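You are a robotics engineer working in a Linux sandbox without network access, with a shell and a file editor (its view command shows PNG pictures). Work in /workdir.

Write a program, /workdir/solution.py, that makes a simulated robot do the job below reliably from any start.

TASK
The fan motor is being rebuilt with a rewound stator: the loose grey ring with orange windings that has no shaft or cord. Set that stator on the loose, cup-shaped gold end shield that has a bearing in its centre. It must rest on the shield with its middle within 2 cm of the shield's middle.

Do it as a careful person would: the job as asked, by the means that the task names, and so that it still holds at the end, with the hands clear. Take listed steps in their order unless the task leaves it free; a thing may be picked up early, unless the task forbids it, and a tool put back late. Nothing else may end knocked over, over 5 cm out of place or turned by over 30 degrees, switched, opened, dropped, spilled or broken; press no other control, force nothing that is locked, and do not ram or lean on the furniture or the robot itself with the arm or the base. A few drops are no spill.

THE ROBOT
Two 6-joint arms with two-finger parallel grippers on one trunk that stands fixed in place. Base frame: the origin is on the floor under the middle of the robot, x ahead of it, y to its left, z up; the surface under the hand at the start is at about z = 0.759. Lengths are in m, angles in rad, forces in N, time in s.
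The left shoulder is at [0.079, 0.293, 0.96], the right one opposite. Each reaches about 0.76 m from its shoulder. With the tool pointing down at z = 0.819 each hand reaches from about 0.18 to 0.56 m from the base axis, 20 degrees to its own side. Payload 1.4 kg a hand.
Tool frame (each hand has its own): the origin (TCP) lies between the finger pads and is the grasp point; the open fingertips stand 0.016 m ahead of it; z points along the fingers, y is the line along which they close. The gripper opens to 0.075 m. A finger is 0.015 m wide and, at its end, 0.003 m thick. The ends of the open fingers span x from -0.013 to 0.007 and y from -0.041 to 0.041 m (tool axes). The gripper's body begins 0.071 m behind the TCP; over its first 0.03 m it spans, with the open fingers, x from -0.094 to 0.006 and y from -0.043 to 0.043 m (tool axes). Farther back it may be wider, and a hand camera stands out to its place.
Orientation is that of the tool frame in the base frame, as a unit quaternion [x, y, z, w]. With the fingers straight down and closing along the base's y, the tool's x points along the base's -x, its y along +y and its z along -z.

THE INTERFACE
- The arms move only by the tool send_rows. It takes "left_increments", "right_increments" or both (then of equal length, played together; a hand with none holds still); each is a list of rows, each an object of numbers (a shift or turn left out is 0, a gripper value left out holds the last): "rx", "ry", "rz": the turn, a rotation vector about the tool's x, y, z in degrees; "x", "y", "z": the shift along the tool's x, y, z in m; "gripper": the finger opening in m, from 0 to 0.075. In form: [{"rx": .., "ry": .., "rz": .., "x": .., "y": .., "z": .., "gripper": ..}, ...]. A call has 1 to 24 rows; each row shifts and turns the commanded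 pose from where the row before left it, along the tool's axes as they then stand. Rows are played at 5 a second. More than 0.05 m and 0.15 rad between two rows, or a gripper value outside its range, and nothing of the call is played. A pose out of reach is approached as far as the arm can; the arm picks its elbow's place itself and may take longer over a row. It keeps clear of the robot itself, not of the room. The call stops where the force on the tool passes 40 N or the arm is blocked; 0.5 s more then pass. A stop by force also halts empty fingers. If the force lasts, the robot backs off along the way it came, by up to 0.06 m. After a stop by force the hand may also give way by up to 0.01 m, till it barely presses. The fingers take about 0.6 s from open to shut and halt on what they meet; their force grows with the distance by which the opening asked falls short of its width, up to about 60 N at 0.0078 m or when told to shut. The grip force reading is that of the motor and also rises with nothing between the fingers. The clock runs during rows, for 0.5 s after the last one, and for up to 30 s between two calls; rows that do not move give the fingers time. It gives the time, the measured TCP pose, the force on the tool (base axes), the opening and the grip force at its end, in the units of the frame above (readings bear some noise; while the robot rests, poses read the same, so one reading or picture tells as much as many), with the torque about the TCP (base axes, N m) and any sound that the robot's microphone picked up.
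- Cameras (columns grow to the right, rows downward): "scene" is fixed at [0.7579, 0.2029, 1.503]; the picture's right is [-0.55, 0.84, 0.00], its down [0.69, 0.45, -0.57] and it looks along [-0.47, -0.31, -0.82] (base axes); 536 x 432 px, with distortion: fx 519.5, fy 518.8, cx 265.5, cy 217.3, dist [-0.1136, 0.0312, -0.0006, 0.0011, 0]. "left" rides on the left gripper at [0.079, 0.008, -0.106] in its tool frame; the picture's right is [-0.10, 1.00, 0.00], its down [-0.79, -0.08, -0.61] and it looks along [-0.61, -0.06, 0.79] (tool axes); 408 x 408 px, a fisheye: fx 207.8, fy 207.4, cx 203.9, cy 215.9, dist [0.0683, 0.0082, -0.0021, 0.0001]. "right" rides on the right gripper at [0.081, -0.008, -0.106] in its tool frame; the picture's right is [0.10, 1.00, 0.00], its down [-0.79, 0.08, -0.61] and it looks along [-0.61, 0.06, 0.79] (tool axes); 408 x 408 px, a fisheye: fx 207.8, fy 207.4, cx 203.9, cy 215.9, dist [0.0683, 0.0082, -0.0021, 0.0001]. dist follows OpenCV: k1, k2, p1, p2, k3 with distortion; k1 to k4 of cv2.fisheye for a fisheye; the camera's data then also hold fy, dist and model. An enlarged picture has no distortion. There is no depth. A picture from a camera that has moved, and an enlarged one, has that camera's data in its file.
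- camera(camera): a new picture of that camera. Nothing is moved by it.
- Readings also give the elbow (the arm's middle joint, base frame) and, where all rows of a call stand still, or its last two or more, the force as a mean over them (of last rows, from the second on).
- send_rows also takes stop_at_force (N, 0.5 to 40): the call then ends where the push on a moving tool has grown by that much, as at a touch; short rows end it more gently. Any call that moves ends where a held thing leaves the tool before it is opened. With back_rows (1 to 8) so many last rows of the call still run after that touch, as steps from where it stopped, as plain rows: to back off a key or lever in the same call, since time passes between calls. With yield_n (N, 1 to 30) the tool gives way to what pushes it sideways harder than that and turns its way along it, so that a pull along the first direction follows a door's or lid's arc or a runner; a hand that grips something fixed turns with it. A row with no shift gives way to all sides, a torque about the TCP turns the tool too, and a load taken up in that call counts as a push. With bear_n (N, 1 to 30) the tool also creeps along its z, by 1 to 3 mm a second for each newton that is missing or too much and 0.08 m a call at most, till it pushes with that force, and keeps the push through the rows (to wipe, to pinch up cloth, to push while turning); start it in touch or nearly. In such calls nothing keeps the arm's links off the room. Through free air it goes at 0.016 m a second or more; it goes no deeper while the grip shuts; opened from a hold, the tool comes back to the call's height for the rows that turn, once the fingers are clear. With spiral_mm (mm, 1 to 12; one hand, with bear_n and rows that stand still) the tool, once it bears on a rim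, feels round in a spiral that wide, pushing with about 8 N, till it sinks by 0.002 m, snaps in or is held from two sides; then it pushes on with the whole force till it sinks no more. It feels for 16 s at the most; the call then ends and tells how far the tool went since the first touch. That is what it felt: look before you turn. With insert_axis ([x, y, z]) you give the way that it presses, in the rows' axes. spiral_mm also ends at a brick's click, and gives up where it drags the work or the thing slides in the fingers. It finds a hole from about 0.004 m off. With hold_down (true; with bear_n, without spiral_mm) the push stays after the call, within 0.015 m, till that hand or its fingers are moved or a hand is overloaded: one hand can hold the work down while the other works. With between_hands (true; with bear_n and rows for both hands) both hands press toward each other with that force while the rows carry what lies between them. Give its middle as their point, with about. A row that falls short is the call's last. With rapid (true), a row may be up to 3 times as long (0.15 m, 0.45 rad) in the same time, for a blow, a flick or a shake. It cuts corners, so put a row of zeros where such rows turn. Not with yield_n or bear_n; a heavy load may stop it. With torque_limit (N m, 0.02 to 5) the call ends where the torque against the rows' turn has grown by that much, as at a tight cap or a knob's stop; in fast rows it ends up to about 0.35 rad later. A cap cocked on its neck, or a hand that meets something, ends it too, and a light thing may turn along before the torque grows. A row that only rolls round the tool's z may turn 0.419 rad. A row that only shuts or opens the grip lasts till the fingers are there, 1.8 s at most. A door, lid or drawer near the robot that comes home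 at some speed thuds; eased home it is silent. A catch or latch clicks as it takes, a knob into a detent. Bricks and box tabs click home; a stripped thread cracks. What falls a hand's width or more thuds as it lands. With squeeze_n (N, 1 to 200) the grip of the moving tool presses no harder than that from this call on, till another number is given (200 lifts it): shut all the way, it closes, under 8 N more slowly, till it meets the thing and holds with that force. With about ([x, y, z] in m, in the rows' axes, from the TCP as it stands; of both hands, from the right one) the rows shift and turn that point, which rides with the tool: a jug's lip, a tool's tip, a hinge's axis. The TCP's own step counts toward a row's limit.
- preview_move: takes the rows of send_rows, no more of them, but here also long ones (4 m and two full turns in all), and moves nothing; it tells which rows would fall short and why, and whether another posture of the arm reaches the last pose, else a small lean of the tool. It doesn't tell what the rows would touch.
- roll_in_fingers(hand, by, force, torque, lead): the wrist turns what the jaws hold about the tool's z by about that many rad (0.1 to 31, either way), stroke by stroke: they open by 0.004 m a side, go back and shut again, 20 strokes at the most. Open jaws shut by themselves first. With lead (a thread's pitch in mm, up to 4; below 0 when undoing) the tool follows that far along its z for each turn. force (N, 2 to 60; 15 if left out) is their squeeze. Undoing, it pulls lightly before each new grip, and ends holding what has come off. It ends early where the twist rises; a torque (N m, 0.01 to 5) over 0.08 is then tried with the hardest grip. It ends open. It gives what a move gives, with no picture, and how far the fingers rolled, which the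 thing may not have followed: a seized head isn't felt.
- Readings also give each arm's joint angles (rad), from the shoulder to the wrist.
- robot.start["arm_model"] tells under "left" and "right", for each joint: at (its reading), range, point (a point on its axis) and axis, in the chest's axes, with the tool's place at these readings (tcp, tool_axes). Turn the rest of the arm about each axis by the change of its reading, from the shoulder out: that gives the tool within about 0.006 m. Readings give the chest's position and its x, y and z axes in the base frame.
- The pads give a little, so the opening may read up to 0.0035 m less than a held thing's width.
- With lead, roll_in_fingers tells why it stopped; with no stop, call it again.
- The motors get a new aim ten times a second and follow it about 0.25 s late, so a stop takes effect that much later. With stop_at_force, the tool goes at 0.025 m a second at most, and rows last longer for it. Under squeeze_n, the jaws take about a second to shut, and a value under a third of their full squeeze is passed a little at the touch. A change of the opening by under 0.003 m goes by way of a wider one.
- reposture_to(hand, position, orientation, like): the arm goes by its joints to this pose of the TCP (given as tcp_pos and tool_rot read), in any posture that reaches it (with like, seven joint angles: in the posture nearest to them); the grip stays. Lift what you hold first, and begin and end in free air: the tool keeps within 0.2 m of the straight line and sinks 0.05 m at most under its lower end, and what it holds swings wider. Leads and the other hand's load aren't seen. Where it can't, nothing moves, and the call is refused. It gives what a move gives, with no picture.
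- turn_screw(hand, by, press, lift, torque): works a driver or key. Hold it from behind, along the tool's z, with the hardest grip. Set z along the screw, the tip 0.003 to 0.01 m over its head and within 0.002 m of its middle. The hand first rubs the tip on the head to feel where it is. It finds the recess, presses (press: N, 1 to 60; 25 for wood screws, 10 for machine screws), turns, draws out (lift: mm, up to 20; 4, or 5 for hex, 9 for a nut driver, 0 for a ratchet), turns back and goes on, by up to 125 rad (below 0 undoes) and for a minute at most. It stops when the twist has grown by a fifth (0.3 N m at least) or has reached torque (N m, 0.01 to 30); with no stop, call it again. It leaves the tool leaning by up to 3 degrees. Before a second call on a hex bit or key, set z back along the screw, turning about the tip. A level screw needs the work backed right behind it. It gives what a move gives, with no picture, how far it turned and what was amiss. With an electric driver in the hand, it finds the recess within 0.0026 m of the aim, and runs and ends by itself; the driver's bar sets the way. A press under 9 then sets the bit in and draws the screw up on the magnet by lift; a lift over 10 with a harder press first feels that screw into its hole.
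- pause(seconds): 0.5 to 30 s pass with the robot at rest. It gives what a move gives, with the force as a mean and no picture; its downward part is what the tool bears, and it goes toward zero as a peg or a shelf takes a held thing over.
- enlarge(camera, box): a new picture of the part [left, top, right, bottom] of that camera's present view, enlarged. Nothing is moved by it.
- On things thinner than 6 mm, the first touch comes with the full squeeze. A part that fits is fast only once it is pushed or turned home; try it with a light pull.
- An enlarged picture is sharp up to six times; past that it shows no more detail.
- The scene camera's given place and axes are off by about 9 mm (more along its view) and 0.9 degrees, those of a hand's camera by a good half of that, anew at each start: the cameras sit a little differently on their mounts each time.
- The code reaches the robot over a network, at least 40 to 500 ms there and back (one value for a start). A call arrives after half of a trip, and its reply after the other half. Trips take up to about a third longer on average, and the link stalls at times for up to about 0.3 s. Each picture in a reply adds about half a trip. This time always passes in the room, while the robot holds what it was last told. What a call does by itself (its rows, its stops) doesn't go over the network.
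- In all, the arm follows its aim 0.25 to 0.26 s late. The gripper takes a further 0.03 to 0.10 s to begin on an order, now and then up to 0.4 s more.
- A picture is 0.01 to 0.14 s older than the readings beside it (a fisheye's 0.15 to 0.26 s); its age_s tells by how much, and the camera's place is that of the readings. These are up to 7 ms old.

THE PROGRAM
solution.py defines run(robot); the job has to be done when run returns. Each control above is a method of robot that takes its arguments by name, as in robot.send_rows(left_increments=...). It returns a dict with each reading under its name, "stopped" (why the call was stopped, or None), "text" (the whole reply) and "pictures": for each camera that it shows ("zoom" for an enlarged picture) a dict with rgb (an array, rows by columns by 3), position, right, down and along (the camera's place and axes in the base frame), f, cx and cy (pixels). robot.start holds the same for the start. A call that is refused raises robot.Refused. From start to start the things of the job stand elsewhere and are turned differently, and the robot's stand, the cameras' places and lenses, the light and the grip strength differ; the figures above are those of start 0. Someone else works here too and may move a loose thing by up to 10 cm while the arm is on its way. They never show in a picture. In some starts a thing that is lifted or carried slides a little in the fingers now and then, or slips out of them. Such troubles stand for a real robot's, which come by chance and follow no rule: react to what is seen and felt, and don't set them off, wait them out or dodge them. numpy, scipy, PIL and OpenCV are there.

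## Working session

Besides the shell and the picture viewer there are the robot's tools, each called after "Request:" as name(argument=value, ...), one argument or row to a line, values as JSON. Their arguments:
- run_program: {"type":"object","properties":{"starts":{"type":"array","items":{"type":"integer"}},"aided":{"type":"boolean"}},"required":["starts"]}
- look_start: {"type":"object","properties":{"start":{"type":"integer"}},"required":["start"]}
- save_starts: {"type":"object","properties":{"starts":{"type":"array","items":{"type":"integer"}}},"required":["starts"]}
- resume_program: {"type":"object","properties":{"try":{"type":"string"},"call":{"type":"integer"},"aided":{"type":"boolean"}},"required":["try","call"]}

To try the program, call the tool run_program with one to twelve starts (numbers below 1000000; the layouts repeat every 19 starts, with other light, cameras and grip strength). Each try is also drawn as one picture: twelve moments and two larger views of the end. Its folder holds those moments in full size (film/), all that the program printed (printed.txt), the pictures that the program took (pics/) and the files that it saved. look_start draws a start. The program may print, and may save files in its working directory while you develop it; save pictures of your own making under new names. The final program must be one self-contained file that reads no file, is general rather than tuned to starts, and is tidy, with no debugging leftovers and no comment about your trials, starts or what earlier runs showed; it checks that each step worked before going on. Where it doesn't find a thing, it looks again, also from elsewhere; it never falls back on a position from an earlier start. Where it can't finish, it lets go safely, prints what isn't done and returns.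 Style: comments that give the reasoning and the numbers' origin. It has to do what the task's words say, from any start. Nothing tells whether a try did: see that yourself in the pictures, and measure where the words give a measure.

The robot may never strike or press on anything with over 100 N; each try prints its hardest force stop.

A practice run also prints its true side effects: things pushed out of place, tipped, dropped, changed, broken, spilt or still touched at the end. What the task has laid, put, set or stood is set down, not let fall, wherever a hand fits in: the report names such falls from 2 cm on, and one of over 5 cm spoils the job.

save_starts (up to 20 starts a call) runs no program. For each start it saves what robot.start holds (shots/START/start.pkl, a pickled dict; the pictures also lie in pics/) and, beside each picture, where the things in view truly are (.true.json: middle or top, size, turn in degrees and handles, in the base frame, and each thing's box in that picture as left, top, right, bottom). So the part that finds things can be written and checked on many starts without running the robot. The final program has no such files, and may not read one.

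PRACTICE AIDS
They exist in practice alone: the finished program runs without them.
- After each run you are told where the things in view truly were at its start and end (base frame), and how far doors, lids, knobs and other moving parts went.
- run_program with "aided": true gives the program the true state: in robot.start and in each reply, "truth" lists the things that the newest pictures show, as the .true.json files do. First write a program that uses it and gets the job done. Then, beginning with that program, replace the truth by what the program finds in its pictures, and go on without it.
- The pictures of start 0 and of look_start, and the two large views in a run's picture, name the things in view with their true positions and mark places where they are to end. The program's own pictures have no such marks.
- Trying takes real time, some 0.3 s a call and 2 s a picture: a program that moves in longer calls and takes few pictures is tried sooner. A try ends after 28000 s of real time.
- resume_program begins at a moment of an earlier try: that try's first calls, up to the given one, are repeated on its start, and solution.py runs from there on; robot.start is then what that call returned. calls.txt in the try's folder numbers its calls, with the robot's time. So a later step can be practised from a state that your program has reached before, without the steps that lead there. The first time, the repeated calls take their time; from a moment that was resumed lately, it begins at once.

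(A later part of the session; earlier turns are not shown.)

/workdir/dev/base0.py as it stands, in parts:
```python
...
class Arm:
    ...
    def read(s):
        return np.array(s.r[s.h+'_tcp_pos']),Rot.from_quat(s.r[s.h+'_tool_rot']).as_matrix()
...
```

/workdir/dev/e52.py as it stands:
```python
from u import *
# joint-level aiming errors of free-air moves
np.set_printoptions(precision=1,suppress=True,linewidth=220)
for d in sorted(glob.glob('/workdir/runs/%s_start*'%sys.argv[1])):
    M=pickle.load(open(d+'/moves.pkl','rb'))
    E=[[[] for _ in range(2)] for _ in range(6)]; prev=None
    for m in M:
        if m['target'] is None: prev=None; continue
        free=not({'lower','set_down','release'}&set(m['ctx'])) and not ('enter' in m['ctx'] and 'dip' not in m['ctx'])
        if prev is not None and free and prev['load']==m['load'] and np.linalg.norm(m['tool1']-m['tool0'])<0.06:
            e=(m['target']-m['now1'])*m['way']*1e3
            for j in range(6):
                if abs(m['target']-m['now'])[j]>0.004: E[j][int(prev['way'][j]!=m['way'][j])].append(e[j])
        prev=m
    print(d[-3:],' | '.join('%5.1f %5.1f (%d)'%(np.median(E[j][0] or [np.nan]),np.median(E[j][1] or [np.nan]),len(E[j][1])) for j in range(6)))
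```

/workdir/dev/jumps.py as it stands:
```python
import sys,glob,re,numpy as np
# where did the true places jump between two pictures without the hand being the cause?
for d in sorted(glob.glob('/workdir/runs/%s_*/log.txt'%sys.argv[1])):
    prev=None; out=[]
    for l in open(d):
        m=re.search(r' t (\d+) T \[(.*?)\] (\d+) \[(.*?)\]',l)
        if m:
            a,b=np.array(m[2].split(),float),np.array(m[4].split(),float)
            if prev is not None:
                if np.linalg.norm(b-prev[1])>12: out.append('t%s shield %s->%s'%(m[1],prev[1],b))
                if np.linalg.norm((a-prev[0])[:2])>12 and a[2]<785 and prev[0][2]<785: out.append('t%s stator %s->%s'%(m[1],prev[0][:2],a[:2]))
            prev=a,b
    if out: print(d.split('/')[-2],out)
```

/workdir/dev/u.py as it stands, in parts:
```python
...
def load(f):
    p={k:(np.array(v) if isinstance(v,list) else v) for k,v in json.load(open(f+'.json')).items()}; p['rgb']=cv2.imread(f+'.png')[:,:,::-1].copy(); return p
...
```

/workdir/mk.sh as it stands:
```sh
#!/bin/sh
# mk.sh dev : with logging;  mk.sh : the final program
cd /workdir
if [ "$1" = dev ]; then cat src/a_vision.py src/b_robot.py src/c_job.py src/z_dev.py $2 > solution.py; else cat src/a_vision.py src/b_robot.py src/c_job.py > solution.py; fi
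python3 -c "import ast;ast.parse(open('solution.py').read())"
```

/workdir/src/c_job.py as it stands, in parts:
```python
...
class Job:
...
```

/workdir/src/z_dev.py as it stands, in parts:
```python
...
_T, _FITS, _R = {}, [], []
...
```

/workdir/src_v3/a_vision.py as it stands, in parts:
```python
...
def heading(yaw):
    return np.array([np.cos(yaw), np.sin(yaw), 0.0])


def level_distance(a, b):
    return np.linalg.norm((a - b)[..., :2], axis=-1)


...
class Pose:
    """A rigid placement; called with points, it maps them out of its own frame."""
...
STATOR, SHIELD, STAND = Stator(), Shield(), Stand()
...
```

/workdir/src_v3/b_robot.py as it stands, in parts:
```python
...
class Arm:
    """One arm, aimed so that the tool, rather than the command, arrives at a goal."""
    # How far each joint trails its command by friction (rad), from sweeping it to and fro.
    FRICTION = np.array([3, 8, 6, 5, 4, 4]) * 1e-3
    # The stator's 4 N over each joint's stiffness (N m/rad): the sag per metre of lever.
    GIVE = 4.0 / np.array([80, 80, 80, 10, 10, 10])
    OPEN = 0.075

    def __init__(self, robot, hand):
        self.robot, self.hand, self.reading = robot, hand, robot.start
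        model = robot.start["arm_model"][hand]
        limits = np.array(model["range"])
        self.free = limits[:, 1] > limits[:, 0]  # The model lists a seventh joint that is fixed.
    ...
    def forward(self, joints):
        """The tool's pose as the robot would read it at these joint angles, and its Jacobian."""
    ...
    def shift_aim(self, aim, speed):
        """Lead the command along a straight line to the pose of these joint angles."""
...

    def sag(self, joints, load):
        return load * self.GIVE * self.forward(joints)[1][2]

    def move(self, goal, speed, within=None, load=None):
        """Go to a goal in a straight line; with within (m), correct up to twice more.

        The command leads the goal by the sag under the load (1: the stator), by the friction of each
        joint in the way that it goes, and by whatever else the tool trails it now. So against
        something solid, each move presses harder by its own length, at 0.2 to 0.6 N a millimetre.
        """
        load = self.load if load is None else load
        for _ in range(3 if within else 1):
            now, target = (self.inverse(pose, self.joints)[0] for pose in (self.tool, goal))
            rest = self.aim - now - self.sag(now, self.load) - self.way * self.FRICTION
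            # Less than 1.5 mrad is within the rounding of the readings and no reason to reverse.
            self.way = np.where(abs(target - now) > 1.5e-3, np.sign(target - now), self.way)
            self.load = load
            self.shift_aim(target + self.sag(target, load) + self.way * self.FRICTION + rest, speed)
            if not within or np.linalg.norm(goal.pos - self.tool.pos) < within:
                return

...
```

Request:
run_program(
  starts=[134,137,138,139,140,141,142],
  aided=true,
)

```text
start 134: the program ran to its end; ended at 86 s after 65 calls; force stops 0; side effects: none; picture: runs/024_start134/film.png
truly, at the start (base frame, m): rewound stator middle [0.268, -0.387, 0.782], turned 124.0 degrees; front end shield middle [0.309, -0.171, 0.771], turned -149.0 degrees; long self-tapping screw middle [0.529, -0.24, 0.763], turned -154.0 degrees; plain yoke clamp middle [0.568, -0.271, 0.763], turned 22.0 degrees; steel-bushed yoke clamp middle [0.632, -0.504, 0.763], turned -40.0 degrees; left front guard clip middle [0.648, 0.042, 0.838], turned to 90.0 degrees (shut 0.0, open 90.0); cross-head screwdriver middle [0.705, -0.422, 0.771], turned 43.0 degrees
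truly, at the end (base frame, m): rewound stator middle [0.314, -0.168, 0.79], turned 178.0 degrees; front end shield middle [0.314, -0.168, 0.771], turned -148.0 degrees; long self-tapping screw middle [0.529, -0.24, 0.763], turned -154.0 degrees; plain yoke clamp middle [0.568, -0.271, 0.763], turned 22.0 degrees; motor cover middle [0.714, -0.014, 0.865], turned -3.0 degrees
truly, parts that move: left front guard clip turns from 0 (shut) to 90 (open) degrees: 90 at the start, 90 to 90 on the way, 90 at the end
choose_posture right lean 20 yaw -24
enter True
Done: the stator rests in the end shield, 1 mm off its middle.

start 137: the program ran to its end; ended at 94 s after 73 calls; force stops 0; side effects: none; picture: runs/024_start137/film.png
truly, at the start (base frame, m): rewound stator middle [0.274, -0.399, 0.782], turned 143.0 degrees; front end shield middle [0.248, -0.113, 0.771], turned 42.0 degrees; plain yoke clamp middle [0.568, -0.271, 0.763], turned 22.0 degrees; left front guard clip middle [0.648, 0.042, 0.838], turned to 90.0 degrees (shut 0.0, open 90.0); steel-bushed yoke clamp middle [0.632, -0.504, 0.763], turned -40.0 degrees; cross-head screwdriver middle [0.705, -0.422, 0.771], turned 43.0 degrees
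truly, at the end (base frame, m): rewound stator middle [0.25, -0.11, 0.79], turned -144.0 degrees; front end shield middle [0.25, -0.11, 0.771], turned 44.0 degrees; motor screw middle [0.569, -0.253, 0.763], turned 93.0 degrees; plain yoke clamp middle [0.568, -0.271, 0.763], turned 22.0 degrees; left front guard clip middle [0.648, 0.042, 0.838], turned to 90.0 degrees (shut 0.0, open 90.0)
truly, parts that move: left front guard clip turns from 0 (shut) to 90 (open) degrees: 90 at the start, 90 to 90 on the way, 90 at the end; meter switch turns from 0 (shut) to 90 (open) degrees: 0 at the start, 0 to 0 on the way, 0 at the end
choose_posture right lean 20 yaw -20
choose_posture right lean 20 yaw -26
enter True
Done: the stator rests in the end shield, 0 mm off its middle.

start 138: the program ran to its end; ended at 99 s after 70 calls; force stops 0; side effects: none; picture: runs/024_start138/film.png
truly, at the start (base frame, m): rewound stator middle [0.272, -0.358, 0.782], turned 74.0 degrees; front end shield middle [0.282, -0.109, 0.771], turned -175.0 degrees; long self-tapping screw middle [0.529, -0.241, 0.763], turned -154.0 degrees; plain yoke clamp middle [0.568, -0.271, 0.763], turned 22.0 degrees; motor screw middle [0.569, -0.253, 0.763], turned 93.0 degrees; steel-bushed yoke clamp middle [0.632, -0.504, 0.763], turned -40.0 degrees; left front guard clip middle [0.648, 0.042, 0.838], turned to 90.0 degrees (shut 0.0, open 90.0); cross-head screwdriver middle [0.705, -0.422, 0.771], turned 43.0 degrees; fibre spacer middle [0.67, -0.265, 0.761], turned -115.0 degrees; green motor lead middle [0.716, -0.354, 0.768]; base cap middle [0.726, -0.471, 0.764], turned -90.0 degrees
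truly, at the end (base frame, m): rewound stator middle [0.288, -0.103, 0.79], turned 126.0 degrees; front end shield middle [0.288, -0.104, 0.771], turned -175.0 degrees; long self-tapping screw middle [0.529, -0.241, 0.763], turned -154.0 degrees; motor screw middle [0.569, -0.253, 0.763], turned 93.0 degrees; plain yoke clamp middle [0.568, -0.271, 0.763], turned 22.0 degrees; worn bearing middle [0.627, -0.058, 0.763], turned -90.0 degrees; left front guard clip middle [0.648, 0.042, 0.838], turned to 90.0 degrees (shut 0.0, open 90.0); fibre spacer middle [0.67, -0.265, 0.761], turned -115.0 degrees; motor cover middle [0.714, -0.014, 0.865], turned -3.0 degrees
truly, parts that move: left front guard clip turns from 0 (shut) to 90 (open) degrees: 90 at the start, 90 to 90 on the way, 90 at the end; right front guard clip turns from 0 (shut) to 90 (open) degrees: 90 at the start, 90 to 90 on the way, 90 at the end
choose_posture right lean 20 yaw -13
enter True
Done: the stator rests in the end shield, 1 mm off its middle.

start 139: the program ran to its end; ended at 80 s after 74 calls; force stops 0; side effects: none; picture: runs/024_start139/film.png
truly, at the start (base frame, m): rewound stator middle [0.374, -0.421, 0.782], turned -112.0 degrees; front end shield middle [0.27, -0.202, 0.771], turned 132.0 degrees; long self-tapping screw middle [0.529, -0.24, 0.763], turned -154.0 degrees; motor screw middle [0.569, -0.253, 0.763], turned 93.0 degrees; plain yoke clamp middle [0.568, -0.271, 0.763], turned 22.0 degrees
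truly, at the end (base frame, m): rewound stator middle [0.274, -0.201, 0.79], turned -62.0 degrees; front end shield middle [0.273, -0.201, 0.771], turned 133.0 degrees; long self-tapping screw middle [0.529, -0.24, 0.763], turned -154.0 degrees; motor screw middle [0.569, -0.253, 0.763], turned 93.0 degrees; plain yoke clamp middle [0.568, -0.271, 0.763], turned 22.0 degrees
choose_posture right lean 20 yaw -23
choose_posture right lean 20 yaw -21
enter True
Done: the stator rests in the end shield, 2 mm off its middle.

start 140: the program ran to its end; ended at 112 s after 82 calls; force stops 0; side effects: none; picture: runs/024_start140/film.png
truly, at the start (base frame, m): rewound stator middle [0.215, -0.377, 0.782], turned 171.0 degrees; front end shield middle [0.259, -0.176, 0.771], turned -155.0 degrees; plain yoke clamp middle [0.568, -0.271, 0.763], turned 22.0 degrees
truly, at the end (base frame, m): rewound stator middle [0.263, -0.174, 0.79], turned -129.0 degrees; front end shield middle [0.263, -0.174, 0.771], turned -155.0 degrees; plain yoke clamp middle [0.568, -0.271, 0.763], turned 22.0 degrees
choose_posture right lean -10 yaw -28
enter True
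Done: the stator rests in the end shield, 1 mm off its middle.

start 141: the program ran to its end; ended at 88 s after 96 calls; force stops 0; side effects: none; picture: runs/024_start141/film.png
truly, at the start (base frame, m): rewound stator middle [0.232, -0.461, 0.782], turned 141.0 degrees; front end shield middle [0.339, -0.056, 0.771], turned -50.0 degrees; long self-tapping screw middle [0.529, -0.241, 0.763], turned -154.0 degrees; plain yoke clamp middle [0.568, -0.271, 0.763], turned 22.0 degrees; motor screw middle [0.569, -0.253, 0.763], turned 93.0 degrees; steel-bushed yoke clamp middle [0.632, -0.504, 0.763], turned -40.0 degrees
truly, at the end (base frame, m): rewound stator middle [0.348, -0.05, 0.79], turned -119.0 degrees; front end shield middle [0.347, -0.05, 0.771], turned -45.0 degrees; long self-tapping screw middle [0.529, -0.241, 0.763], turned -154.0 degrees; worn bearing middle [0.627, -0.058, 0.763], turned -90.0 degrees; motor screw middle [0.569, -0.253, 0.763], turned 93.0 degrees; plain yoke clamp middle [0.568, -0.271, 0.763], turned 22.0 degrees; motor cover middle [0.714, -0.014, 0.865], turned -3.0 degrees; fibre spacer middle [0.67, -0.265, 0.761], turned -115.0 degrees; motor cowl middle [0.75, -0.045, 0.815], turned -95.0 degrees; right front guard clip middle [0.754, -0.128, 0.815], turned to 90.0 degrees (shut 0.0, open 90.0)
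truly, parts that move: meter switch turns from 0 (shut) to 90 (open) degrees: 0 at the start, 0 to 0 on the way, 0 at the end; right front guard clip turns from 0 (shut) to 90 (open) degrees: 90 at the start, 90 to 90 on the way, 90 at the end
choose_posture right lean 20 yaw -38
choose_posture right lean 20 yaw -58
enter True
Done: the stator rests in the end shield, 1 mm off its middle.

start 142: the program ran to its end; ended at 92 s after 74 calls; force stops 0; side effects: none; picture: runs/024_start142/film.png
truly, at the start (base frame, m): rewound stator middle [0.231, -0.455, 0.782], turned 165.0 degrees; front end shield middle [0.363, -0.173, 0.771], turned -5.0 degrees; long self-tapping screw middle [0.529, -0.24, 0.763], turned -154.0 degrees; plain yoke clamp middle [0.568, -0.271, 0.763], turned 22.0 degrees; motor screw middle [0.569, -0.253, 0.763], turned 93.0 degrees
truly, at the end (base frame, m): rewound stator middle [0.367, -0.172, 0.79], turned -113.0 degrees; front end shield middle [0.366, -0.171, 0.771], turned -7.0 degrees; long self-tapping screw middle [0.529, -0.24, 0.763], turned -154.0 degrees; motor screw middle [0.569, -0.253, 0.763], turned 93.0 degrees; plain yoke clamp middle [0.568, -0.271, 0.763], turned 22.0 degrees; worn bearing middle [0.627, -0.058, 0.763], turned -90.0 degrees; left front guard clip middle [0.648, 0.042, 0.838], turned to 90.0 degrees (shut 0.0, open 90.0); motor cover middle [0.714, -0.014, 0.865], turned -3.0 degrees; motor screw middle [0.734, -0.128, 0.763], turned 103.0 degrees; right front guard clip middle [0.754, -0.128, 0.815], turned to 90.0 degrees (shut 0.0, open 90.0); lead ends middle [0.664, -0.418, 0.761], turned -90.0 degrees; green motor lead middle [0.716, -0.353, 0.768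]; motor cowl middle [0.75, -0.044, 0.815], turned -95.0 degrees; cross-head screwdriver middle [0.705, -0.422, 0.771], turned 43.0 degrees; rear end shield middle [0.776, -0.262, 0.797], turned -91.0 degrees; wound stator middle [0.775, -0.293, 0.797], turned -91.0 degrees
truly, parts that move: meter switch turns from 0 (shut) to 90 (open) degrees: 0 at the start, 0 to 0 on the way, 0 at the end; right front guard clip turns from 0 (shut) to 90 (open) degrees: 90 at the start, 90 to 90 on the way, 90 at the end; rotor shaft turns from 0 (shut) to 360 (open) degrees: 0 at the start, 0 to 0 on the way, 0 at the end; left front guard clip turns from 0 (shut) to 90 (open) degrees: 90 at the start, 90 to 90 on the way, 90 at the end
choose_posture right lean 20 yaw -57
enter True
Done: the stator rests in the end shield, 1 mm off its middle.
```

```bash
cd /workdir/dev && python3 e52.py 024 && python3 jumps.py 023; python3 jumps.py 024; cat > e53.py <<'E'
from u import *
import matplotlib; matplotlib.use('Agg'); import matplotlib.pyplot as plt
fig,ax=plt.subplots(2,3,figsize=(15,9)); ax=ax.ravel()
D=[[] for _ in range(6)]
for d in sorted(glob.glob('/workdir/runs/%s_start*'%sys.argv[1])):
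    M=pickle.load(open(d+'/moves.pkl','rb')); prev=None
    for m in M:
        if m['target'] is None: prev=None; continue
        free=not({'lower','set_down','release'}&set(m['ctx'])) and not ('enter' in m['ctx'] and 'dip' not in m['ctx'])
        if prev is not None and free and prev['load']==m['load'] and np.linalg.norm(m['tool1']-m['tool0'])<0.06:
            e=(m['target']-m['now1'])*m['way']*1e3
            for j in range(6):
                if abs(m['target']-m['now'])[j]>0.004:
                    D[j].append((abs(m['J'][2,1]),e[j],prev['way'][j]!=m['way'][j],m['way'][j],m['load'],abs(m['target']-m['now'])[j]*1e3))
        prev=m
for j in range(6):
    a=np.array(D[j]); r=a[:,2]>0
    ax[j].scatter(a[~r,0],a[~r,1],c='gray',s=8)
    ax[j].scatter(a[r&(a[:,3]>0),0],a[r&(a[:,3]>0),1],c='r',s=14); ax[j].scatter(a[r&(a[:,3]<0),0],a[r&(a[:,3]<0),1],c='b',s=14); ax[j].grid(); ax[j].set_title('joint %d'%j); ax[j].set_ylim(-25,30)
plt.tight_layout(); plt.savefig('a.png',dpi=80)
E
python3 e53.py '02[34]'
```

```text
134   nan  -1.6 (2) |   nan   0.9 (4) |   0.8   2.2 (3) |  -1.7  -3.4 (4) |  -3.5   2.0 (1) |  -8.8  -0.6 (2)
137  -1.9   nan (0) |  -7.3  -0.4 (4) |  -5.3  -0.1 (1) |  -5.0  -7.9 (4) |  -1.0   2.7 (3) |  -1.5   4.3 (1)
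138  -1.4   nan (0) |   2.5   0.4 (2) |  -1.0  -2.8 (3) |  -0.2   nan (0) |   nan  -1.3 (1) |  -1.3  -1.5 (1)
139   2.5  -0.5 (2) |   0.5   0.6 (2) |   1.2   6.8 (2) |   2.0   1.5 (3) |   0.3  -4.9 (2) |   1.9   nan (0)
140  -0.2   1.0 (1) |   nan  -1.0 (4) |   3.6  -5.2 (2) |   1.6  -4.5 (1) |   0.1   1.9 (2) |   3.1  -8.4 (1)
141   3.1  -1.6 (3) |   1.3   3.4 (5) |   5.5  -1.6 (2) |   3.2  -4.0 (4) |   2.8  -5.7 (5) |  -0.7  -1.9 (3)
142  -1.5   nan (0) |  -3.1   2.4 (2) |  -2.5   nan (0) |  -2.4   1.2 (2) |   nan  -1.2 (3) |   nan   1.5 (1)Traceback (most recent call last):
  File "/workdir/dev/e53.py", line 2, in <module>
    import matplotlib; matplotlib.use('Agg'); import matplotlib.pyplot as plt
    ^^^^^^^^^^^^^^^^^
ModuleNotFoundError: No module named 'matplotlib'
```

View /workdir/dev/a.png

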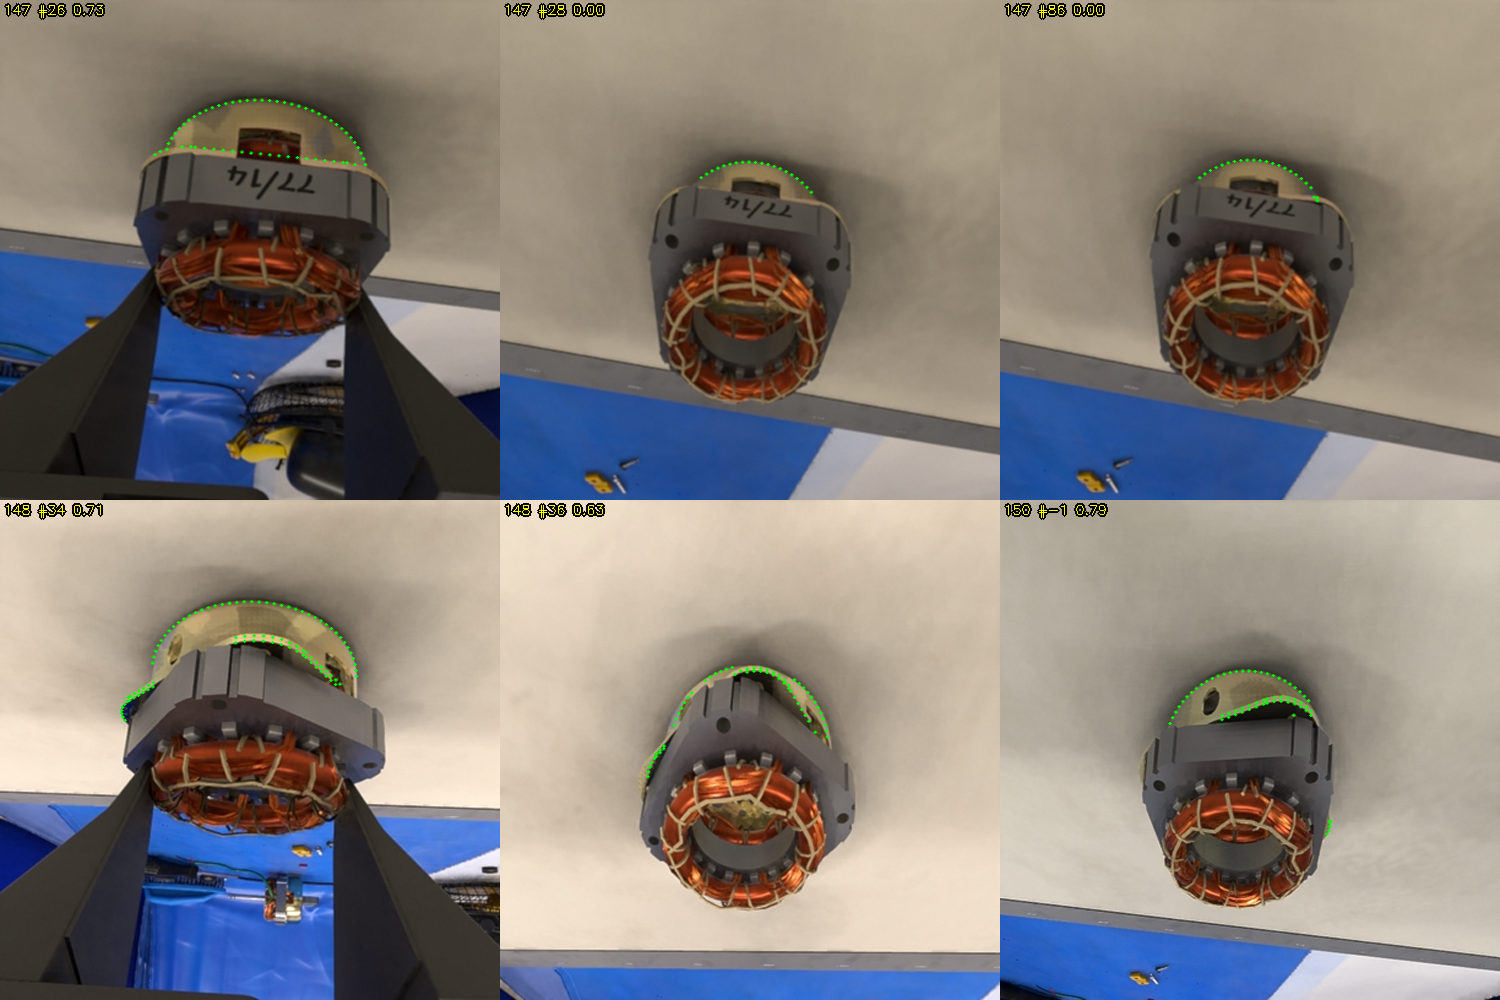

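```bash
cd /workdir/dev && cat > e53.py <<'E'
from u import *
D=[[] for _ in range(6)]
for d in sorted(glob.glob('/workdir/runs/%s_start*'%sys.argv[1])):
    M=pickle.load(open(d+'/moves.pkl','rb')); prev=None
    for m in M:
        if m['target'] is None: prev=None; continue
        free=not({'lower','set_down','release'}&set(m['ctx'])) and not ('enter' in m['ctx'] and 'dip' not in m['ctx'])
        if prev is not None and free and prev['load']==m['load'] and np.linalg.norm(m['tool1']-m['tool0'])<0.06:
            e=(m['target']-m['now1'])*m['way']*1e3
            for j in range(6):
                if abs(m['target']-m['now'])[j]>0.004:
                    D[j].append((abs(m['J'][2,1]),e[j],prev['way'][j]!=m['way'][j],m['way'][j],m['load'],abs(m['target']-m['now'])[j]*1e3))
        prev=m
for j in (1,2,3):
    a=np.array(D[j]); print('joint',j)
    for lo in np.arange(.15,.6,.05):
        s=(a[:,0]>=lo)&(a[:,0]<lo+.05); out='%.2f '%lo
        for rev in (0,1):
            for w in (1,-1):
                v=a[s&(a[:,2]==rev)&(a[:,3]==w),1]
                out+=' | rev%d %+d: '%(rev,w)+('%5.1f sd %4.1f n%2d'%(np.median(v),v.std(),len(v)) if len(v) else ' '*17)
        print(out)
E
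python3 e53.py '02[34]'
```

```text
joint 1
0.15  | rev0 +1:   1.4 sd  0.0 n 1 | rev0 -1:                   | rev1 +1:  -4.1 sd  0.0 n 1 | rev1 -1:  -1.8 sd  0.0 n 1
0.20  | rev0 +1:  -0.5 sd  1.3 n 3 | rev0 -1: -14.7 sd  0.0 n 1 | rev1 +1:   0.7 sd  5.2 n 5 | rev1 -1:  -1.6 sd  3.0 n 4
0.25  | rev0 +1:   3.5 sd  0.0 n 1 | rev0 -1:                   | rev1 +1:  -1.6 sd  2.9 n 4 | rev1 -1:   3.5 sd  1.7 n 4
0.30  | rev0 +1:   1.0 sd  3.6 n 4 | rev0 -1:   1.6 sd  0.0 n 1 | rev1 +1:   5.9 sd  0.2 n 2 | rev1 -1:  -1.3 sd  0.0 n 1
0.35  | rev0 +1:   0.2 sd  0.5 n 2 | rev0 -1:  -2.6 sd  5.5 n 2 | rev1 +1:   6.1 sd  0.0 n 1 | rev1 -1:   8.8 sd  0.0 n 1
0.40  | rev0 +1:  -0.1 sd  6.4 n 6 | rev0 -1:   1.0 sd  2.1 n 4 | rev1 +1:   6.4 sd  4.1 n 3 | rev1 -1:   8.7 sd  0.0 n 1
0.45  | rev0 +1:  -0.8 sd  3.4 n17 | rev0 -1:   0.5 sd  2.2 n11 | rev1 +1:  14.6 sd  5.1 n12 | rev1 -1:  15.0 sd  4.9 n 8
0.50  | rev0 +1:   0.6 sd  5.0 n17 | rev0 -1:  -3.3 sd  2.3 n 8 | rev1 +1:  10.3 sd  5.8 n 9 | rev1 -1:  15.5 sd  5.2 n 5
0.55  | rev0 +1:  -3.0 sd  3.2 n 7 | rev0 -1:  -0.4 sd  3.5 n 5 | rev1 +1:  12.1 sd  1.3 n 2 | rev1 -1:   7.4 sd  0.0 n 1
joint 2
0.15  | rev0 +1:   1.3 sd  2.3 n 2 | rev0 -1:                   | rev1 +1:                   | rev1 -1:                  
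0.20  | rev0 +1:  -6.6 sd  3.5 n 3 | rev0 -1:   2.9 sd  0.0 n 1 | rev1 +1:  -2.4 sd  5.4 n 5 | rev1 -1:   1.7 sd  1.1 n 2
0.25  | rev0 +1:   0.8 sd  0.0 n 1 | rev0 -1:  -4.1 sd  2.0 n 3 | rev1 +1:  -2.2 sd  1.0 n 4 | rev1 -1:  -6.1 sd  0.0 n 1
0.30  | rev0 +1:  -1.5 sd  2.8 n 4 | rev0 -1:  -4.9 sd  0.0 n 1 | rev1 +1:   6.3 sd  0.0 n 1 | rev1 -1:   5.8 sd  0.0 n 1
0.35  | rev0 +1:   6.6 sd  0.0 n 1 | rev0 -1:   5.5 sd  0.0 n 1 | rev1 +1:   8.5 sd  0.0 n 1 | rev1 -1:   0.8 sd  0.0 n 1
0.40  | rev0 +1:  -2.5 sd  6.9 n 6 | rev0 -1:   1.4 sd  0.0 n 1 | rev1 +1:   4.4 sd  6.2 n 6 | rev1 -1:  -2.7 sd  3.9 n 3
0.45  | rev0 +1:  -0.8 sd  4.2 n10 | rev0 -1:   0.3 sd  4.9 n 9 | rev1 +1:  -1.1 sd  4.8 n12 | rev1 -1:   3.2 sd  3.8 n13
0.50  | rev0 +1:  -1.4 sd  7.3 n10 | rev0 -1:  -5.6 sd  3.6 n 4 | rev1 +1:   1.4 sd  4.5 n16 | rev1 -1:   3.4 sd  5.4 n 7
0.55  | rev0 +1:  -5.0 sd  6.1 n 4 | rev0 -1:   6.9 sd  0.0 n 1 | rev1 +1:  -4.7 sd  8.6 n 4 | rev1 -1:  -8.2 sd  2.9 n 4
joint 3
0.15  | rev0 +1:                   | rev0 -1:   0.8 sd  1.1 n 2 | rev1 +1:                   | rev1 -1:                  
0.20  | rev0 +1:  -1.5 sd  2.9 n 2 | rev0 -1:  -0.3 sd  5.6 n 3 | rev1 +1:  -4.1 sd  3.3 n 4 | rev1 -1:  -3.9 sd  4.4 n 4
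0.25  | rev0 +1:  -1.2 sd  0.5 n 2 | rev0 -1:   1.7 sd  0.0 n 1 | rev1 +1:  -7.6 sd  2.7 n 3 | rev1 -1:  -4.6 sd  2.9 n 3
0.30  | rev0 +1:                   | rev0 -1:   2.6 sd  0.6 n 2 | rev1 +1:   1.5 sd  5.5 n 3 | rev1 -1:   4.4 sd  6.2 n 2
0.35  | rev0 +1:  -5.2 sd  7.1 n 3 | rev0 -1:                   | rev1 +1:  11.3 sd  0.0 n 1 | rev1 -1:   7.6 sd  2.3 n 2
0.40  | rev0 +1:   1.9 sd  4.7 n 4 | rev0 -1:  -3.5 sd  3.8 n 2 | rev1 +1:   2.7 sd 10.9 n 5 | rev1 -1:   1.3 sd  5.4 n 7
0.45  | rev0 +1:   1.8 sd  5.5 n13 | rev0 -1:  -0.9 sd  5.1 n11 | rev1 +1:  -0.7 sd  6.4 n15 | rev1 -1:  -5.9 sd  6.1 n11
0.50  | rev0 +1:  -3.0 sd  4.8 n12 | rev0 -1:  -2.5 sd  7.6 n10 | rev1 +1:  -0.7 sd  4.9 n 3 | rev1 -1:   0.9 sd  5.9 n11
0.55  | rev0 +1:  -0.1 sd  4.6 n 2 | rev0 -1:  -0.9 sd  8.3 n 5 | rev1 +1:  -8.8 sd  4.7 n 5 | rev1 -1:  -7.9 sd  9.3 n 3
```

```bash
cd /workdir && python3 - <<'E'
p='src/b_robot.py'; s=open(p).read()
s=s.replace('''    # How far each joint trails its command by friction (rad), from sweeping it to and fro.
    FRICTION = np.array([3, 8, 6, 5, 4, 4]) * 1e-3
''','''    # How far each joint trails its command by friction (rad), from sweeping it to and fro. The
    # shoulder bears the whole arm, so its friction grows with each metre of the tool's lever.
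    FRICTION, DRAG = np.array([3, 1.5, 6, 5, 4, 4]) * 1e-3, np.array([0, 0.026, 0, 0, 0, 0])
''')
s=s.replace('''    def sag(self, joints, load):
        return load * self.GIVE * self.forward(joints)[1][2]
''','''    def lead(self, joints):
        """By how much the command has to lead these joint angles, with the present load and way."""
        levers = self.forward(joints)[1][2]
        return self.load * self.GIVE * levers + self.way * (self.FRICTION + self.DRAG * abs(levers))
''')
s=s.replace("rest = self.aim - now - self.sag(now, self.load) - self.way * self.FRICTION","rest = self.aim - now - self.lead(now)")
s=s.replace("self.shift_aim(target + self.sag(target, load) + self.way * self.FRICTION + rest, speed)","self.shift_aim(target + self.lead(target) + rest, speed)")
open(p,'w').write(s)
E
cat > src/x_moved.py <<'E'

# fake: both parts are up to 10 cm from where they were first seen
_find = Job.find
def _false(self, part):
    pose = _find(self, part)
    if not _T.get('faked' + part.name):
        _T['faked' + part.name] = True
        rng = np.random.default_rng(int(abs(pose.pos[0]) * 1e7))
        for _ in range(100):
            d = heading(rng.uniform(0, 6.28)) * rng.uniform(.05, .10); q = pose.pos + d
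            if q[0] > .215 and level_distance(q, self.arms[0].base) < .62 and (part is STATOR or level_distance(q, self.stator.pos) > .1): break
        print('choose FAKE', part.name, d * 1e3)
        pose = Pose(pose.rot, q)
    return pose
Job.find = _false
E
./mk.sh dev src/x_moved.py
```

```text
(no output)
```

Request:
run_program(
  starts=[152,153,154,155,156,159,160,165,167,168],
  aided=true,
)

```text
start 152: the program ran to its end; ended at 110 s after 94 calls; force stops 0; side effects: none; picture: runs/025_start152/film.png
truly, at the start (base frame, m): rewound stator middle [0.558, -0.098, 0.782], turned 14.0 degrees; front end shield middle [0.45, 0.059, 0.771], turned 143.0 degrees; plain yoke clamp middle [0.629, 0.175, 0.763], turned 67.0 degrees; worn bearing middle [0.52, 0.367, 0.763], turned -45.0 degrees; left front guard clip middle [0.464, 0.453, 0.838], turned to 90.0 degrees (shut 0.0, open 90.0); motor cover middle [0.55, 0.46, 0.865], turned 42.0 degrees
truly, at the end (base frame, m): rewound stator middle [0.456, 0.055, 0.79], turned 19.0 degrees; front end shield middle [0.456, 0.055, 0.771], turned 145.0 degrees; long self-tapping screw middle [0.58, 0.169, 0.763], turned -109.0 degrees; motor screw middle [0.617, 0.188, 0.763], turned 138.0 degrees; plain yoke clamp middle [0.629, 0.175, 0.763], turned 67.0 degrees; green motor lead middle [0.792, 0.221, 0.768]; cross-head screwdriver middle [0.832, 0.164, 0.771], turned 88.0 degrees; motor screw middle [0.645, 0.393, 0.763], turned 148.0 degrees; steel-bushed yoke clamp middle [0.838, 0.056, 0.763], turned 5.0 degrees; motor cover middle [0.55, 0.46, 0.865], turned 42.0 degrees; motor screw middle [0.664, 0.388, 0.763], turned -22.0 degrees; right front guard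 clip middle [0.659, 0.407, 0.815], turned to 90.0 degrees (shut 0.0, open 90.0); rear end shield middle [0.769, 0.328, 0.797], turned -46.0 degrees; wound stator middle [0.791, 0.305, 0.797], turned -46.0 degrees; rotor shaft middle [0.794, 0.303, 0.797], turned to 0.0 degrees (shut 0.0, open 360.0)
truly, parts that move: left front guard clip turns from 0 (shut) to 90 (open) degrees: 90 at the start, 90 to 90 on the way, 90 at the end; rotor shaft turns from 0 (shut) to 360 (open) degrees: 0 at the start, 0 to 0 on the way, 0 at the end; right front guard clip turns from 0 (shut) to 90 (open) degrees: 90 at the start, 90 to 90 on the way, 90 at the end
choose FAKE stator [-27.3  90.1   0. ]
choose FAKE end shield [-28.6  75.7   0. ]
choose_posture left lean 40 yaw -35
choose_posture left lean 48 yaw -39
choose_posture left lean 48 yaw -39
enter True
Done: the stator rests in the end shield, 1 mm off its middle.

start 153: the program ran to its end; ended at 89 s after 82 calls; force stops 0; side effects: none; picture: runs/025_start153/film.png
truly, at the start (base frame, m): rewound stator middle [0.268, -0.387, 0.782], turned 124.0 degrees; front end shield middle [0.309, -0.171, 0.771], turned -149.0 degrees; long self-tapping screw middle [0.529, -0.24, 0.763], turned -154.0 degrees; plain yoke clamp middle [0.568, -0.271, 0.763], turned 22.0 degrees
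truly, at the end (base frame, m): rewound stator middle [0.314, -0.169, 0.79], turned -177.0 degrees; front end shield middle [0.314, -0.168, 0.771], turned -151.0 degrees; long self-tapping screw middle [0.529, -0.24, 0.763], turned -154.0 degrees; plain yoke clamp middle [0.568, -0.271, 0.763], turned 22.0 degrees; motor cover middle [0.714, -0.014, 0.865], turned -3.0 degrees
truly, parts that move: meter switch turns from 0 (shut) to 90 (open) degrees: 0 at the start, 0 to 0 on the way, 0 at the end; left front guard clip turns from 0 (shut) to 90 (open) degrees: 90 at the start, 90 to 90 on the way, 90 at the end; rotor shaft turns from 0 (shut) to 360 (open) degrees: 0 at the start, 0 to 0 on the way, 0 at the end
choose FAKE stator [  8.4 -64.2   0. ]
choose FAKE end shield [60.2 -5.9  0. ]
choose_posture right lean 20 yaw -36
choose_posture right lean 20 yaw -25
enter True
Done: the stator rests in the end shield, 1 mm off its middle.

start 154: the program ran to its end; ended at 117 s after 92 calls; force stops 0; side effects: none; picture: runs/025_start154/film.png
truly, at the start (base frame, m): rewound stator middle [0.625, -0.107, 0.782], turned 2.0 degrees; front end shield middle [0.359, 0.123, 0.771], turned -68.0 degrees; worn bearing middle [0.555, 0.402, 0.763], turned -45.0 degrees; left front guard clip middle [0.499, 0.488, 0.838], turned to 90.0 degrees (shut 0.0, open 90.0); motor screw middle [0.652, 0.224, 0.763], turned 138.0 degrees; plain yoke clamp middle [0.664, 0.21, 0.763], turned 67.0 degrees; motor cover middle [0.585, 0.495, 0.865], turned 42.0 degrees; motor cowl middle [0.633, 0.499, 0.815], turned -50.0 degrees
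truly, at the end (base frame, m): rewound stator middle [0.362, 0.126, 0.79], turned 37.0 degrees; front end shield middle [0.361, 0.125, 0.771], turned -68.0 degrees; long self-tapping screw middle [0.615, 0.204, 0.763], turned -109.0 degrees; motor screw middle [0.652, 0.224, 0.763], turned 138.0 degrees; plain yoke clamp middle [0.664, 0.21, 0.763], turned 67.0 degrees; worn bearing middle [0.555, 0.402, 0.763], turned -45.0 degrees; left front guard clip middle [0.499, 0.488, 0.838], turned to 90.0 degrees (shut 0.0, open 90.0); motor cover middle [0.585, 0.495, 0.865], turned 42.0 degrees
truly, parts that move: left front guard clip turns from 0 (shut) to 90 (open) degrees: 90 at the start, 90 to 90 on the way, 90 at the end; meter switch turns from 0 (shut) to 90 (open) degrees: 0 at the start, 0 to 0 on the way, 0 at the end; right front guard clip turns from 0 (shut) to 90 (open) degrees: 90 at the start, 90 to 90 on the way, 90 at the end
choose FAKE stator [-56.4  43.2   0. ]
choose FAKE end shield [19.6 75.7  0. ]
choose_posture right lean 44 yaw 25
choose_posture right lean 44 yaw 18
enter True
Done: the stator rests in the end shield, 1 mm off its middle.

start 155: the program ran to its end; ended at 270 s after 213 calls; force stops 0; side effects: none; picture: runs/025_start155/film.png
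truly, at the start (base frame, m): rewound stator middle [0.533, -0.201, 0.782], turned 99.0 degrees; front end shield middle [0.369, 0.151, 0.771], turned 75.0 degrees; worn bearing middle [0.519, 0.367, 0.763], turned -45.0 degrees; plain yoke clamp middle [0.629, 0.175, 0.763], turned 67.0 degrees; left front guard clip middle [0.464, 0.453, 0.838], turned to 90.0 degrees (shut 0.0, open 90.0); motor cover middle [0.55, 0.46, 0.865], turned 42.0 degrees
truly, at the end (base frame, m): rewound stator middle [0.372, 0.158, 0.79], turned 133.0 degrees; front end shield middle [0.372, 0.158, 0.771], turned 77.0 degrees; long self-tapping screw middle [0.579, 0.169, 0.763], turned -109.0 degrees; motor screw middle [0.616, 0.189, 0.763], turned 138.0 degrees; plain yoke clamp middle [0.629, 0.175, 0.763], turned 67.0 degrees; worn bearing middle [0.519, 0.367, 0.763], turned -45.0 degrees; left front guard clip middle [0.464, 0.453, 0.838], turned to 90.0 degrees (shut 0.0, open 90.0); motor cover middle [0.55, 0.46, 0.865], turned 42.0 degrees; fibre spacer middle [0.697, 0.251, 0.761], turned -70.0 degrees; motor cowl middle [0.597, 0.464, 0.815], turned -50.0 degrees; rear fan guard middle [0.586, 0.529, 0.835], turned -44.0 degrees
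truly, parts that move: left front guard clip turns from 0 (shut) to 90 (open) degrees: 90 at the start, 90 to 90 on the way, 90 at the end; meter switch turns from 0 (shut) to 90 (open) degrees: 0 at the start, 0 to 0 on the way, 0 at the end; right front guard clip turns from 0 (shut) to 90 (open) degrees: 90 at the start, 90 to 90 on the way, 90 at the end; rotor shaft turns from 0 (shut) to 360 (open) degrees: 0 at the start, 0 to 0 on the way, 0 at the end
choose FAKE stator [65.5 19.8  0. ]
choose FAKE end shield [23.  45.2  0. ]
choose_posture right lean 48 yaw 12
choose_posture right lean 48 yaw 12
Setback: the stator has slid in the fingers.
choose_posture right lean 44 yaw 47
enter False
Setback: the stator has slid in the fingers.
choose_posture right lean 44 yaw 46
enter True
Done: the stator rests in the end shield, 2 mm off its middle.

start 156: the program ran to its end; ended at 144 s after 151 calls; force stops 0; side effects: none; picture: runs/025_start156/film.png
truly, at the start (base frame, m): rewound stator middle [0.274, -0.399, 0.782], turned 143.0 degrees; front end shield middle [0.248, -0.113, 0.771], turned 42.0 degrees; plain yoke clamp middle [0.568, -0.271, 0.763], turned 22.0 degrees; left front guard clip middle [0.648, 0.042, 0.838], turned to 90.0 degrees (shut 0.0, open 90.0); cross-head screwdriver middle [0.705, -0.422, 0.771], turned 43.0 degrees; green motor lead middle [0.716, -0.354, 0.768]
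truly, at the end (base frame, m): rewound stator middle [0.25, -0.11, 0.79], turned -151.0 degrees; front end shield middle [0.25, -0.111, 0.771], turned 44.0 degrees; long self-tapping screw middle [0.529, -0.241, 0.763], turned -154.0 degrees; motor screw middle [0.569, -0.253, 0.763], turned 93.0 degrees; plain yoke clamp middle [0.568, -0.271, 0.763], turned 22.0 degrees; worn bearing middle [0.627, -0.058, 0.763], turned -90.0 degrees; left front guard clip middle [0.648, 0.042, 0.838], turned to 90.0 degrees (shut 0.0, open 90.0)
truly, parts that move: left front guard clip turns from 0 (shut) to 90 (open) degrees: 90 at the start, 90 to 90 on the way, 90 at the end; meter switch turns from 0 (shut) to 90 (open) degrees: 0 at the start, 0 to 0 on the way, 0 at the end; right front guard clip turns from 0 (shut) to 90 (open) degrees: 90 at the start, 90 to 90 on the way, 90 at the end
choose FAKE stator [-77.8  25.3   0. ]
choose FAKE end shield [ 75.1 -52.4   0. ]
choose_posture right lean 0 yaw -55
choose_posture right lean 20 yaw -26
Setback: the right arm does not reach on with this grip.
choose_posture right lean 20 yaw 27
enter True
Done: the stator rests in the end shield, 1 mm off its middle.

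start 159: the program ran to its end; ended at 231 s after 151 calls; force stops 0; side effects: none; picture: runs/025_start159/film.png
truly, at the start (base frame, m): rewound stator middle [0.215, -0.377, 0.782], turned 171.0 degrees; front end shield middle [0.259, -0.176, 0.771], turned -155.0 degrees; plain yoke clamp middle [0.568, -0.271, 0.763], turned 22.0 degrees; cross-head screwdriver middle [0.705, -0.422, 0.771], turned 43.0 degrees
truly, at the end (base frame, m): rewound stator middle [0.264, -0.175, 0.79], turned -131.0 degrees; front end shield middle [0.264, -0.175, 0.771], turned -158.0 degrees
truly, parts that move: right front guard clip turns from 0 (shut) to 90 (open) degrees: 90 at the start, 90 to 90 on the way, 90 at the end
choose FAKE stator [ 17.5 -63.1   0. ]
choose FAKE end shield [10.6 92.1  0. ]
choose_posture right lean 10 yaw -48
choose_posture right lean 10 yaw -53
Setback: the right arm did not get through (out of reach).
choose_posture right lean -10 yaw -17
choose_posture right lean -10 yaw -25
enter True
Done: the stator rests in the end shield, 1 mm off its middle.

start 160: the program ran to its end; ended at 107 s after 85 calls; force stops 0; side effects: none; picture: runs/025_start160/film.png
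truly, at the start (base frame, m): rewound stator middle [0.232, -0.461, 0.782], turned 142.0 degrees; front end shield middle [0.339, -0.056, 0.771], turned -50.0 degrees; long self-tapping screw middle [0.529, -0.24, 0.763], turned -154.0 degrees; plain yoke clamp middle [0.568, -0.271, 0.763], turned 22.0 degrees; motor screw middle [0.569, -0.253, 0.763], turned 93.0 degrees; steel-bushed yoke clamp middle [0.632, -0.504, 0.763], turned -40.0 degrees; left front guard clip middle [0.648, 0.042, 0.838], turned to 90.0 degrees (shut 0.0, open 90.0); cross-head screwdriver middle [0.705, -0.422, 0.771], turned 43.0 degrees; meter switch middle [0.516, -0.76, 0.782], turned to 0.0 degrees (shut 0.0, open 90.0)
truly, at the end (base frame, m): rewound stator middle [0.343, -0.054, 0.79], turned -123.0 degrees; front end shield middle [0.341, -0.055, 0.771], turned -48.0 degrees; long self-tapping screw middle [0.529, -0.24, 0.763], turned -154.0 degrees; worn bearing middle [0.627, -0.058, 0.763], turned -90.0 degrees; motor screw middle [0.569, -0.253, 0.763], turned 93.0 degrees; plain yoke clamp middle [0.568, -0.271, 0.763], turned 22.0 degrees; motor cover middle [0.714, -0.014, 0.865], turned -3.0 degrees; fibre spacer middle [0.67, -0.265, 0.761], turned -115.0 degrees; motor cowl middle [0.75, -0.044, 0.815], turned -95.0 degrees; right front guard clip middle [0.754, -0.128, 0.815], turned to 90.0 degrees (shut 0.0, open 90.0)
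truly, parts that move: left front guard clip turns from 0 (shut) to 90 (open) degrees: 90 at the start, 90 to 90 on the way, 90 at the end; meter switch turns from 0 (shut) to 90 (open) degrees: 0 at the start, 0 to 0 on the way, 0 at the end; right front guard clip turns from 0 (shut) to 90 (open) degrees: 90 at the start, 90 to 90 on the way, 90 at the end
choose FAKE stator [64.8  8.8  0. ]
choose FAKE end shield [-68.6 -47.9   0. ]
choose_posture right lean 20 yaw -35
choose_posture right lean 20 yaw -58
enter True
Done: the stator rests in the end shield, 2 mm off its middle.

start 165: the program ran to its end; ended at 121 s after 76 calls; force stops 0; side effects: none; picture: runs/025_start165/film.png
truly, at the start (base frame, m): rewound stator middle [0.456, -0.07, 0.782], turned -48.0 degrees; front end shield middle [0.414, 0.11, 0.771], turned -16.0 degrees; motor screw middle [0.617, 0.188, 0.763], turned 138.0 degrees; left front guard clip middle [0.464, 0.453, 0.838], turned to 90.0 degrees (shut 0.0, open 90.0); worn bearing middle [0.52, 0.367, 0.763], turned -45.0 degrees; plain yoke clamp middle [0.629, 0.175, 0.763], turned 67.0 degrees; motor cover middle [0.55, 0.46, 0.865], turned 42.0 degrees
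truly, at the end (base frame, m): rewound stator middle [0.418, 0.114, 0.79], turned -28.0 degrees; front end shield middle [0.417, 0.113, 0.771], turned -13.0 degrees; long self-tapping screw middle [0.58, 0.169, 0.763], turned -109.0 degrees; motor screw middle [0.617, 0.188, 0.763], turned 138.0 degrees; plain yoke clamp middle [0.629, 0.175, 0.763], turned 67.0 degrees; worn bearing middle [0.52, 0.367, 0.763], turned -45.0 degrees; left front guard clip middle [0.464, 0.453, 0.838], turned to 90.0 degrees (shut 0.0, open 90.0); motor cover middle [0.55, 0.46, 0.865], turned 42.0 degrees; motor screw middle [0.645, 0.393, 0.763], turned 148.0 degrees; right front guard clip middle [0.659, 0.407, 0.815], turned to 90.0 degrees (shut 0.0, open 90.0); motor screw middle [0.664, 0.388, 0.763], turned -22.0 degrees; motor cowl middle [0.597, 0.464, 0.815], turned -50.0 degrees; green motor lead middle [0.792, 0.221, 0.768]; rear end shield middle [0.769, 0.328, 0.797], turned -46.0 degrees; cross-head screwdriver middle [0.832, 0.164, 0.771], turned 88.0 degrees; wound stator middle [0.791, 0.305, 0.797], turned -46.0 degrees
truly, parts that move: left front guard clip turns from 0 (shut) to 90 (open) degrees: 90 at the start, 90 to 90 on the way, 90 at the end; rotor shaft turns from 0 (shut) to 360 (open) degrees: 0 at the start, 0 to 0 on the way, 0 at the end; right front guard clip turns from 0 (shut) to 90 (open) degrees: 90 at the start, 90 to 90 on the way, 90 at the end
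choose FAKE stator [36.5 82.9  0. ]
choose FAKE end shield [-12.9 -53.    0. ]
choose_posture right lean 36 yaw 33
choose_posture right lean 36 yaw 30
enter True
Done: the stator rests in the end shield, 0 mm off its middle.

start 167: the program ran to its end; ended at 116 s after 85 calls; force stops 0; side effects: none; picture: runs/025_start167/film.png
truly, at the start (base frame, m): rewound stator middle [0.561, -0.097, 0.782], turned 175.0 degrees; front end shield middle [0.439, -0.056, 0.771], turned 83.0 degrees; long self-tapping screw middle [0.58, 0.169, 0.763], turned -109.0 degrees; motor screw middle [0.617, 0.188, 0.763], turned 138.0 degrees; plain yoke clamp middle [0.629, 0.175, 0.763], turned 67.0 degrees; worn bearing middle [0.52, 0.367, 0.763], turned -45.0 degrees; left front guard clip middle [0.464, 0.453, 0.838], turned to 90.0 degrees (shut 0.0, open 90.0); motor cover middle [0.55, 0.46, 0.865], turned 42.0 degrees
truly, at the end (base frame, m): rewound stator middle [0.446, -0.053, 0.79], turned -173.0 degrees; front end shield middle [0.444, -0.054, 0.771], turned 82.0 degrees; long self-tapping screw middle [0.58, 0.169, 0.763], turned -109.0 degrees; plain yoke clamp middle [0.629, 0.175, 0.763], turned 67.0 degrees; motor screw middle [0.617, 0.188, 0.763], turned 138.0 degrees; left front guard clip middle [0.464, 0.453, 0.838], turned to 90.0 degrees (shut 0.0, open 90.0); cross-head screwdriver middle [0.832, 0.164, 0.771], turned 88.0 degrees
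truly, parts that move: left front guard clip turns from 0 (shut) to 90 (open) degrees: 90 at the start, 90 to 90 on the way, 90 at the end; meter switch turns from 0 (shut) to 90 (open) degrees: 0 at the start, 0 to 0 on the way, 0 at the end
choose FAKE stator [-45.   52.6   0. ]
choose FAKE end shield [-45.1  54.7   0. ]
choose_posture right lean 28 yaw 29
choose_posture right lean 32 yaw 22
enter True
Done: the stator rests in the end shield, 1 mm off its middle.

start 168: the program ran to its end; ended at 95 s after 83 calls; force stops 0; side effects: none; picture: runs/025_start168/film.png
truly, at the start (base frame, m): rewound stator middle [0.483, -0.083, 0.782], turned 155.0 degrees; front end shield middle [0.38, 0.218, 0.771], turned -130.0 degrees; worn bearing middle [0.555, 0.402, 0.763], turned -45.0 degrees; motor screw middle [0.652, 0.224, 0.763], turned 138.0 degrees; left front guard clip middle [0.499, 0.488, 0.838], turned to 90.0 degrees (shut 0.0, open 90.0); plain yoke clamp middle [0.664, 0.211, 0.763], turned 67.0 degrees; motor cover middle [0.585, 0.495, 0.865], turned 42.0 degrees
truly, at the end (base frame, m): rewound stator middle [0.386, 0.217, 0.79], turned -178.0 degrees; front end shield middle [0.385, 0.218, 0.771], turned -132.0 degrees; long self-tapping screw middle [0.615, 0.204, 0.763], turned -109.0 degrees; worn bearing middle [0.555, 0.402, 0.763], turned -45.0 degrees; left front guard clip middle [0.499, 0.488, 0.838], turned to 90.0 degrees (shut 0.0, open 90.0); motor screw middle [0.652, 0.224, 0.763], turned 138.0 degrees; plain yoke clamp middle [0.664, 0.211, 0.763], turned 67.0 degrees; motor cover middle [0.585, 0.495, 0.865], turned 42.0 degrees; motor cowl middle [0.633, 0.5, 0.815], turned -50.0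 degrees; motor screw middle [0.68, 0.429, 0.763], turned 148.0 degrees; right front guard clip middle [0.695, 0.443, 0.815], turned to 90.0 degrees (shut 0.0, open 90.0); motor screw middle [0.699, 0.423, 0.763], turned -22.0 degrees; rear fan guard middle [0.621, 0.565, 0.835], turned -44.0 degrees; fan propeller middle [0.699, 0.553, 0.841], turned 17.0 degrees; front fan guard middle [0.633, 0.568, 0.785], turned -48.0 degrees
truly, parts that move: left front guard clip turns from 0 (shut) to 90 (open) degrees: 90 at the start, 90 to 90 on the way, 90 at the end; right front guard clip turns from 0 (shut) to 90 (open) degrees: 90 at the start, 90 to 90 on the way, 90 at the end
choose FAKE stator [45.2 36.2  0. ]
choose FAKE end shield [-86.8   4.8   0. ]
choose_posture left lean 44 yaw -38
choose_posture left lean 40 yaw -43
enter True
Done: the stator rests in the end shield, 1 mm off its middle.
```

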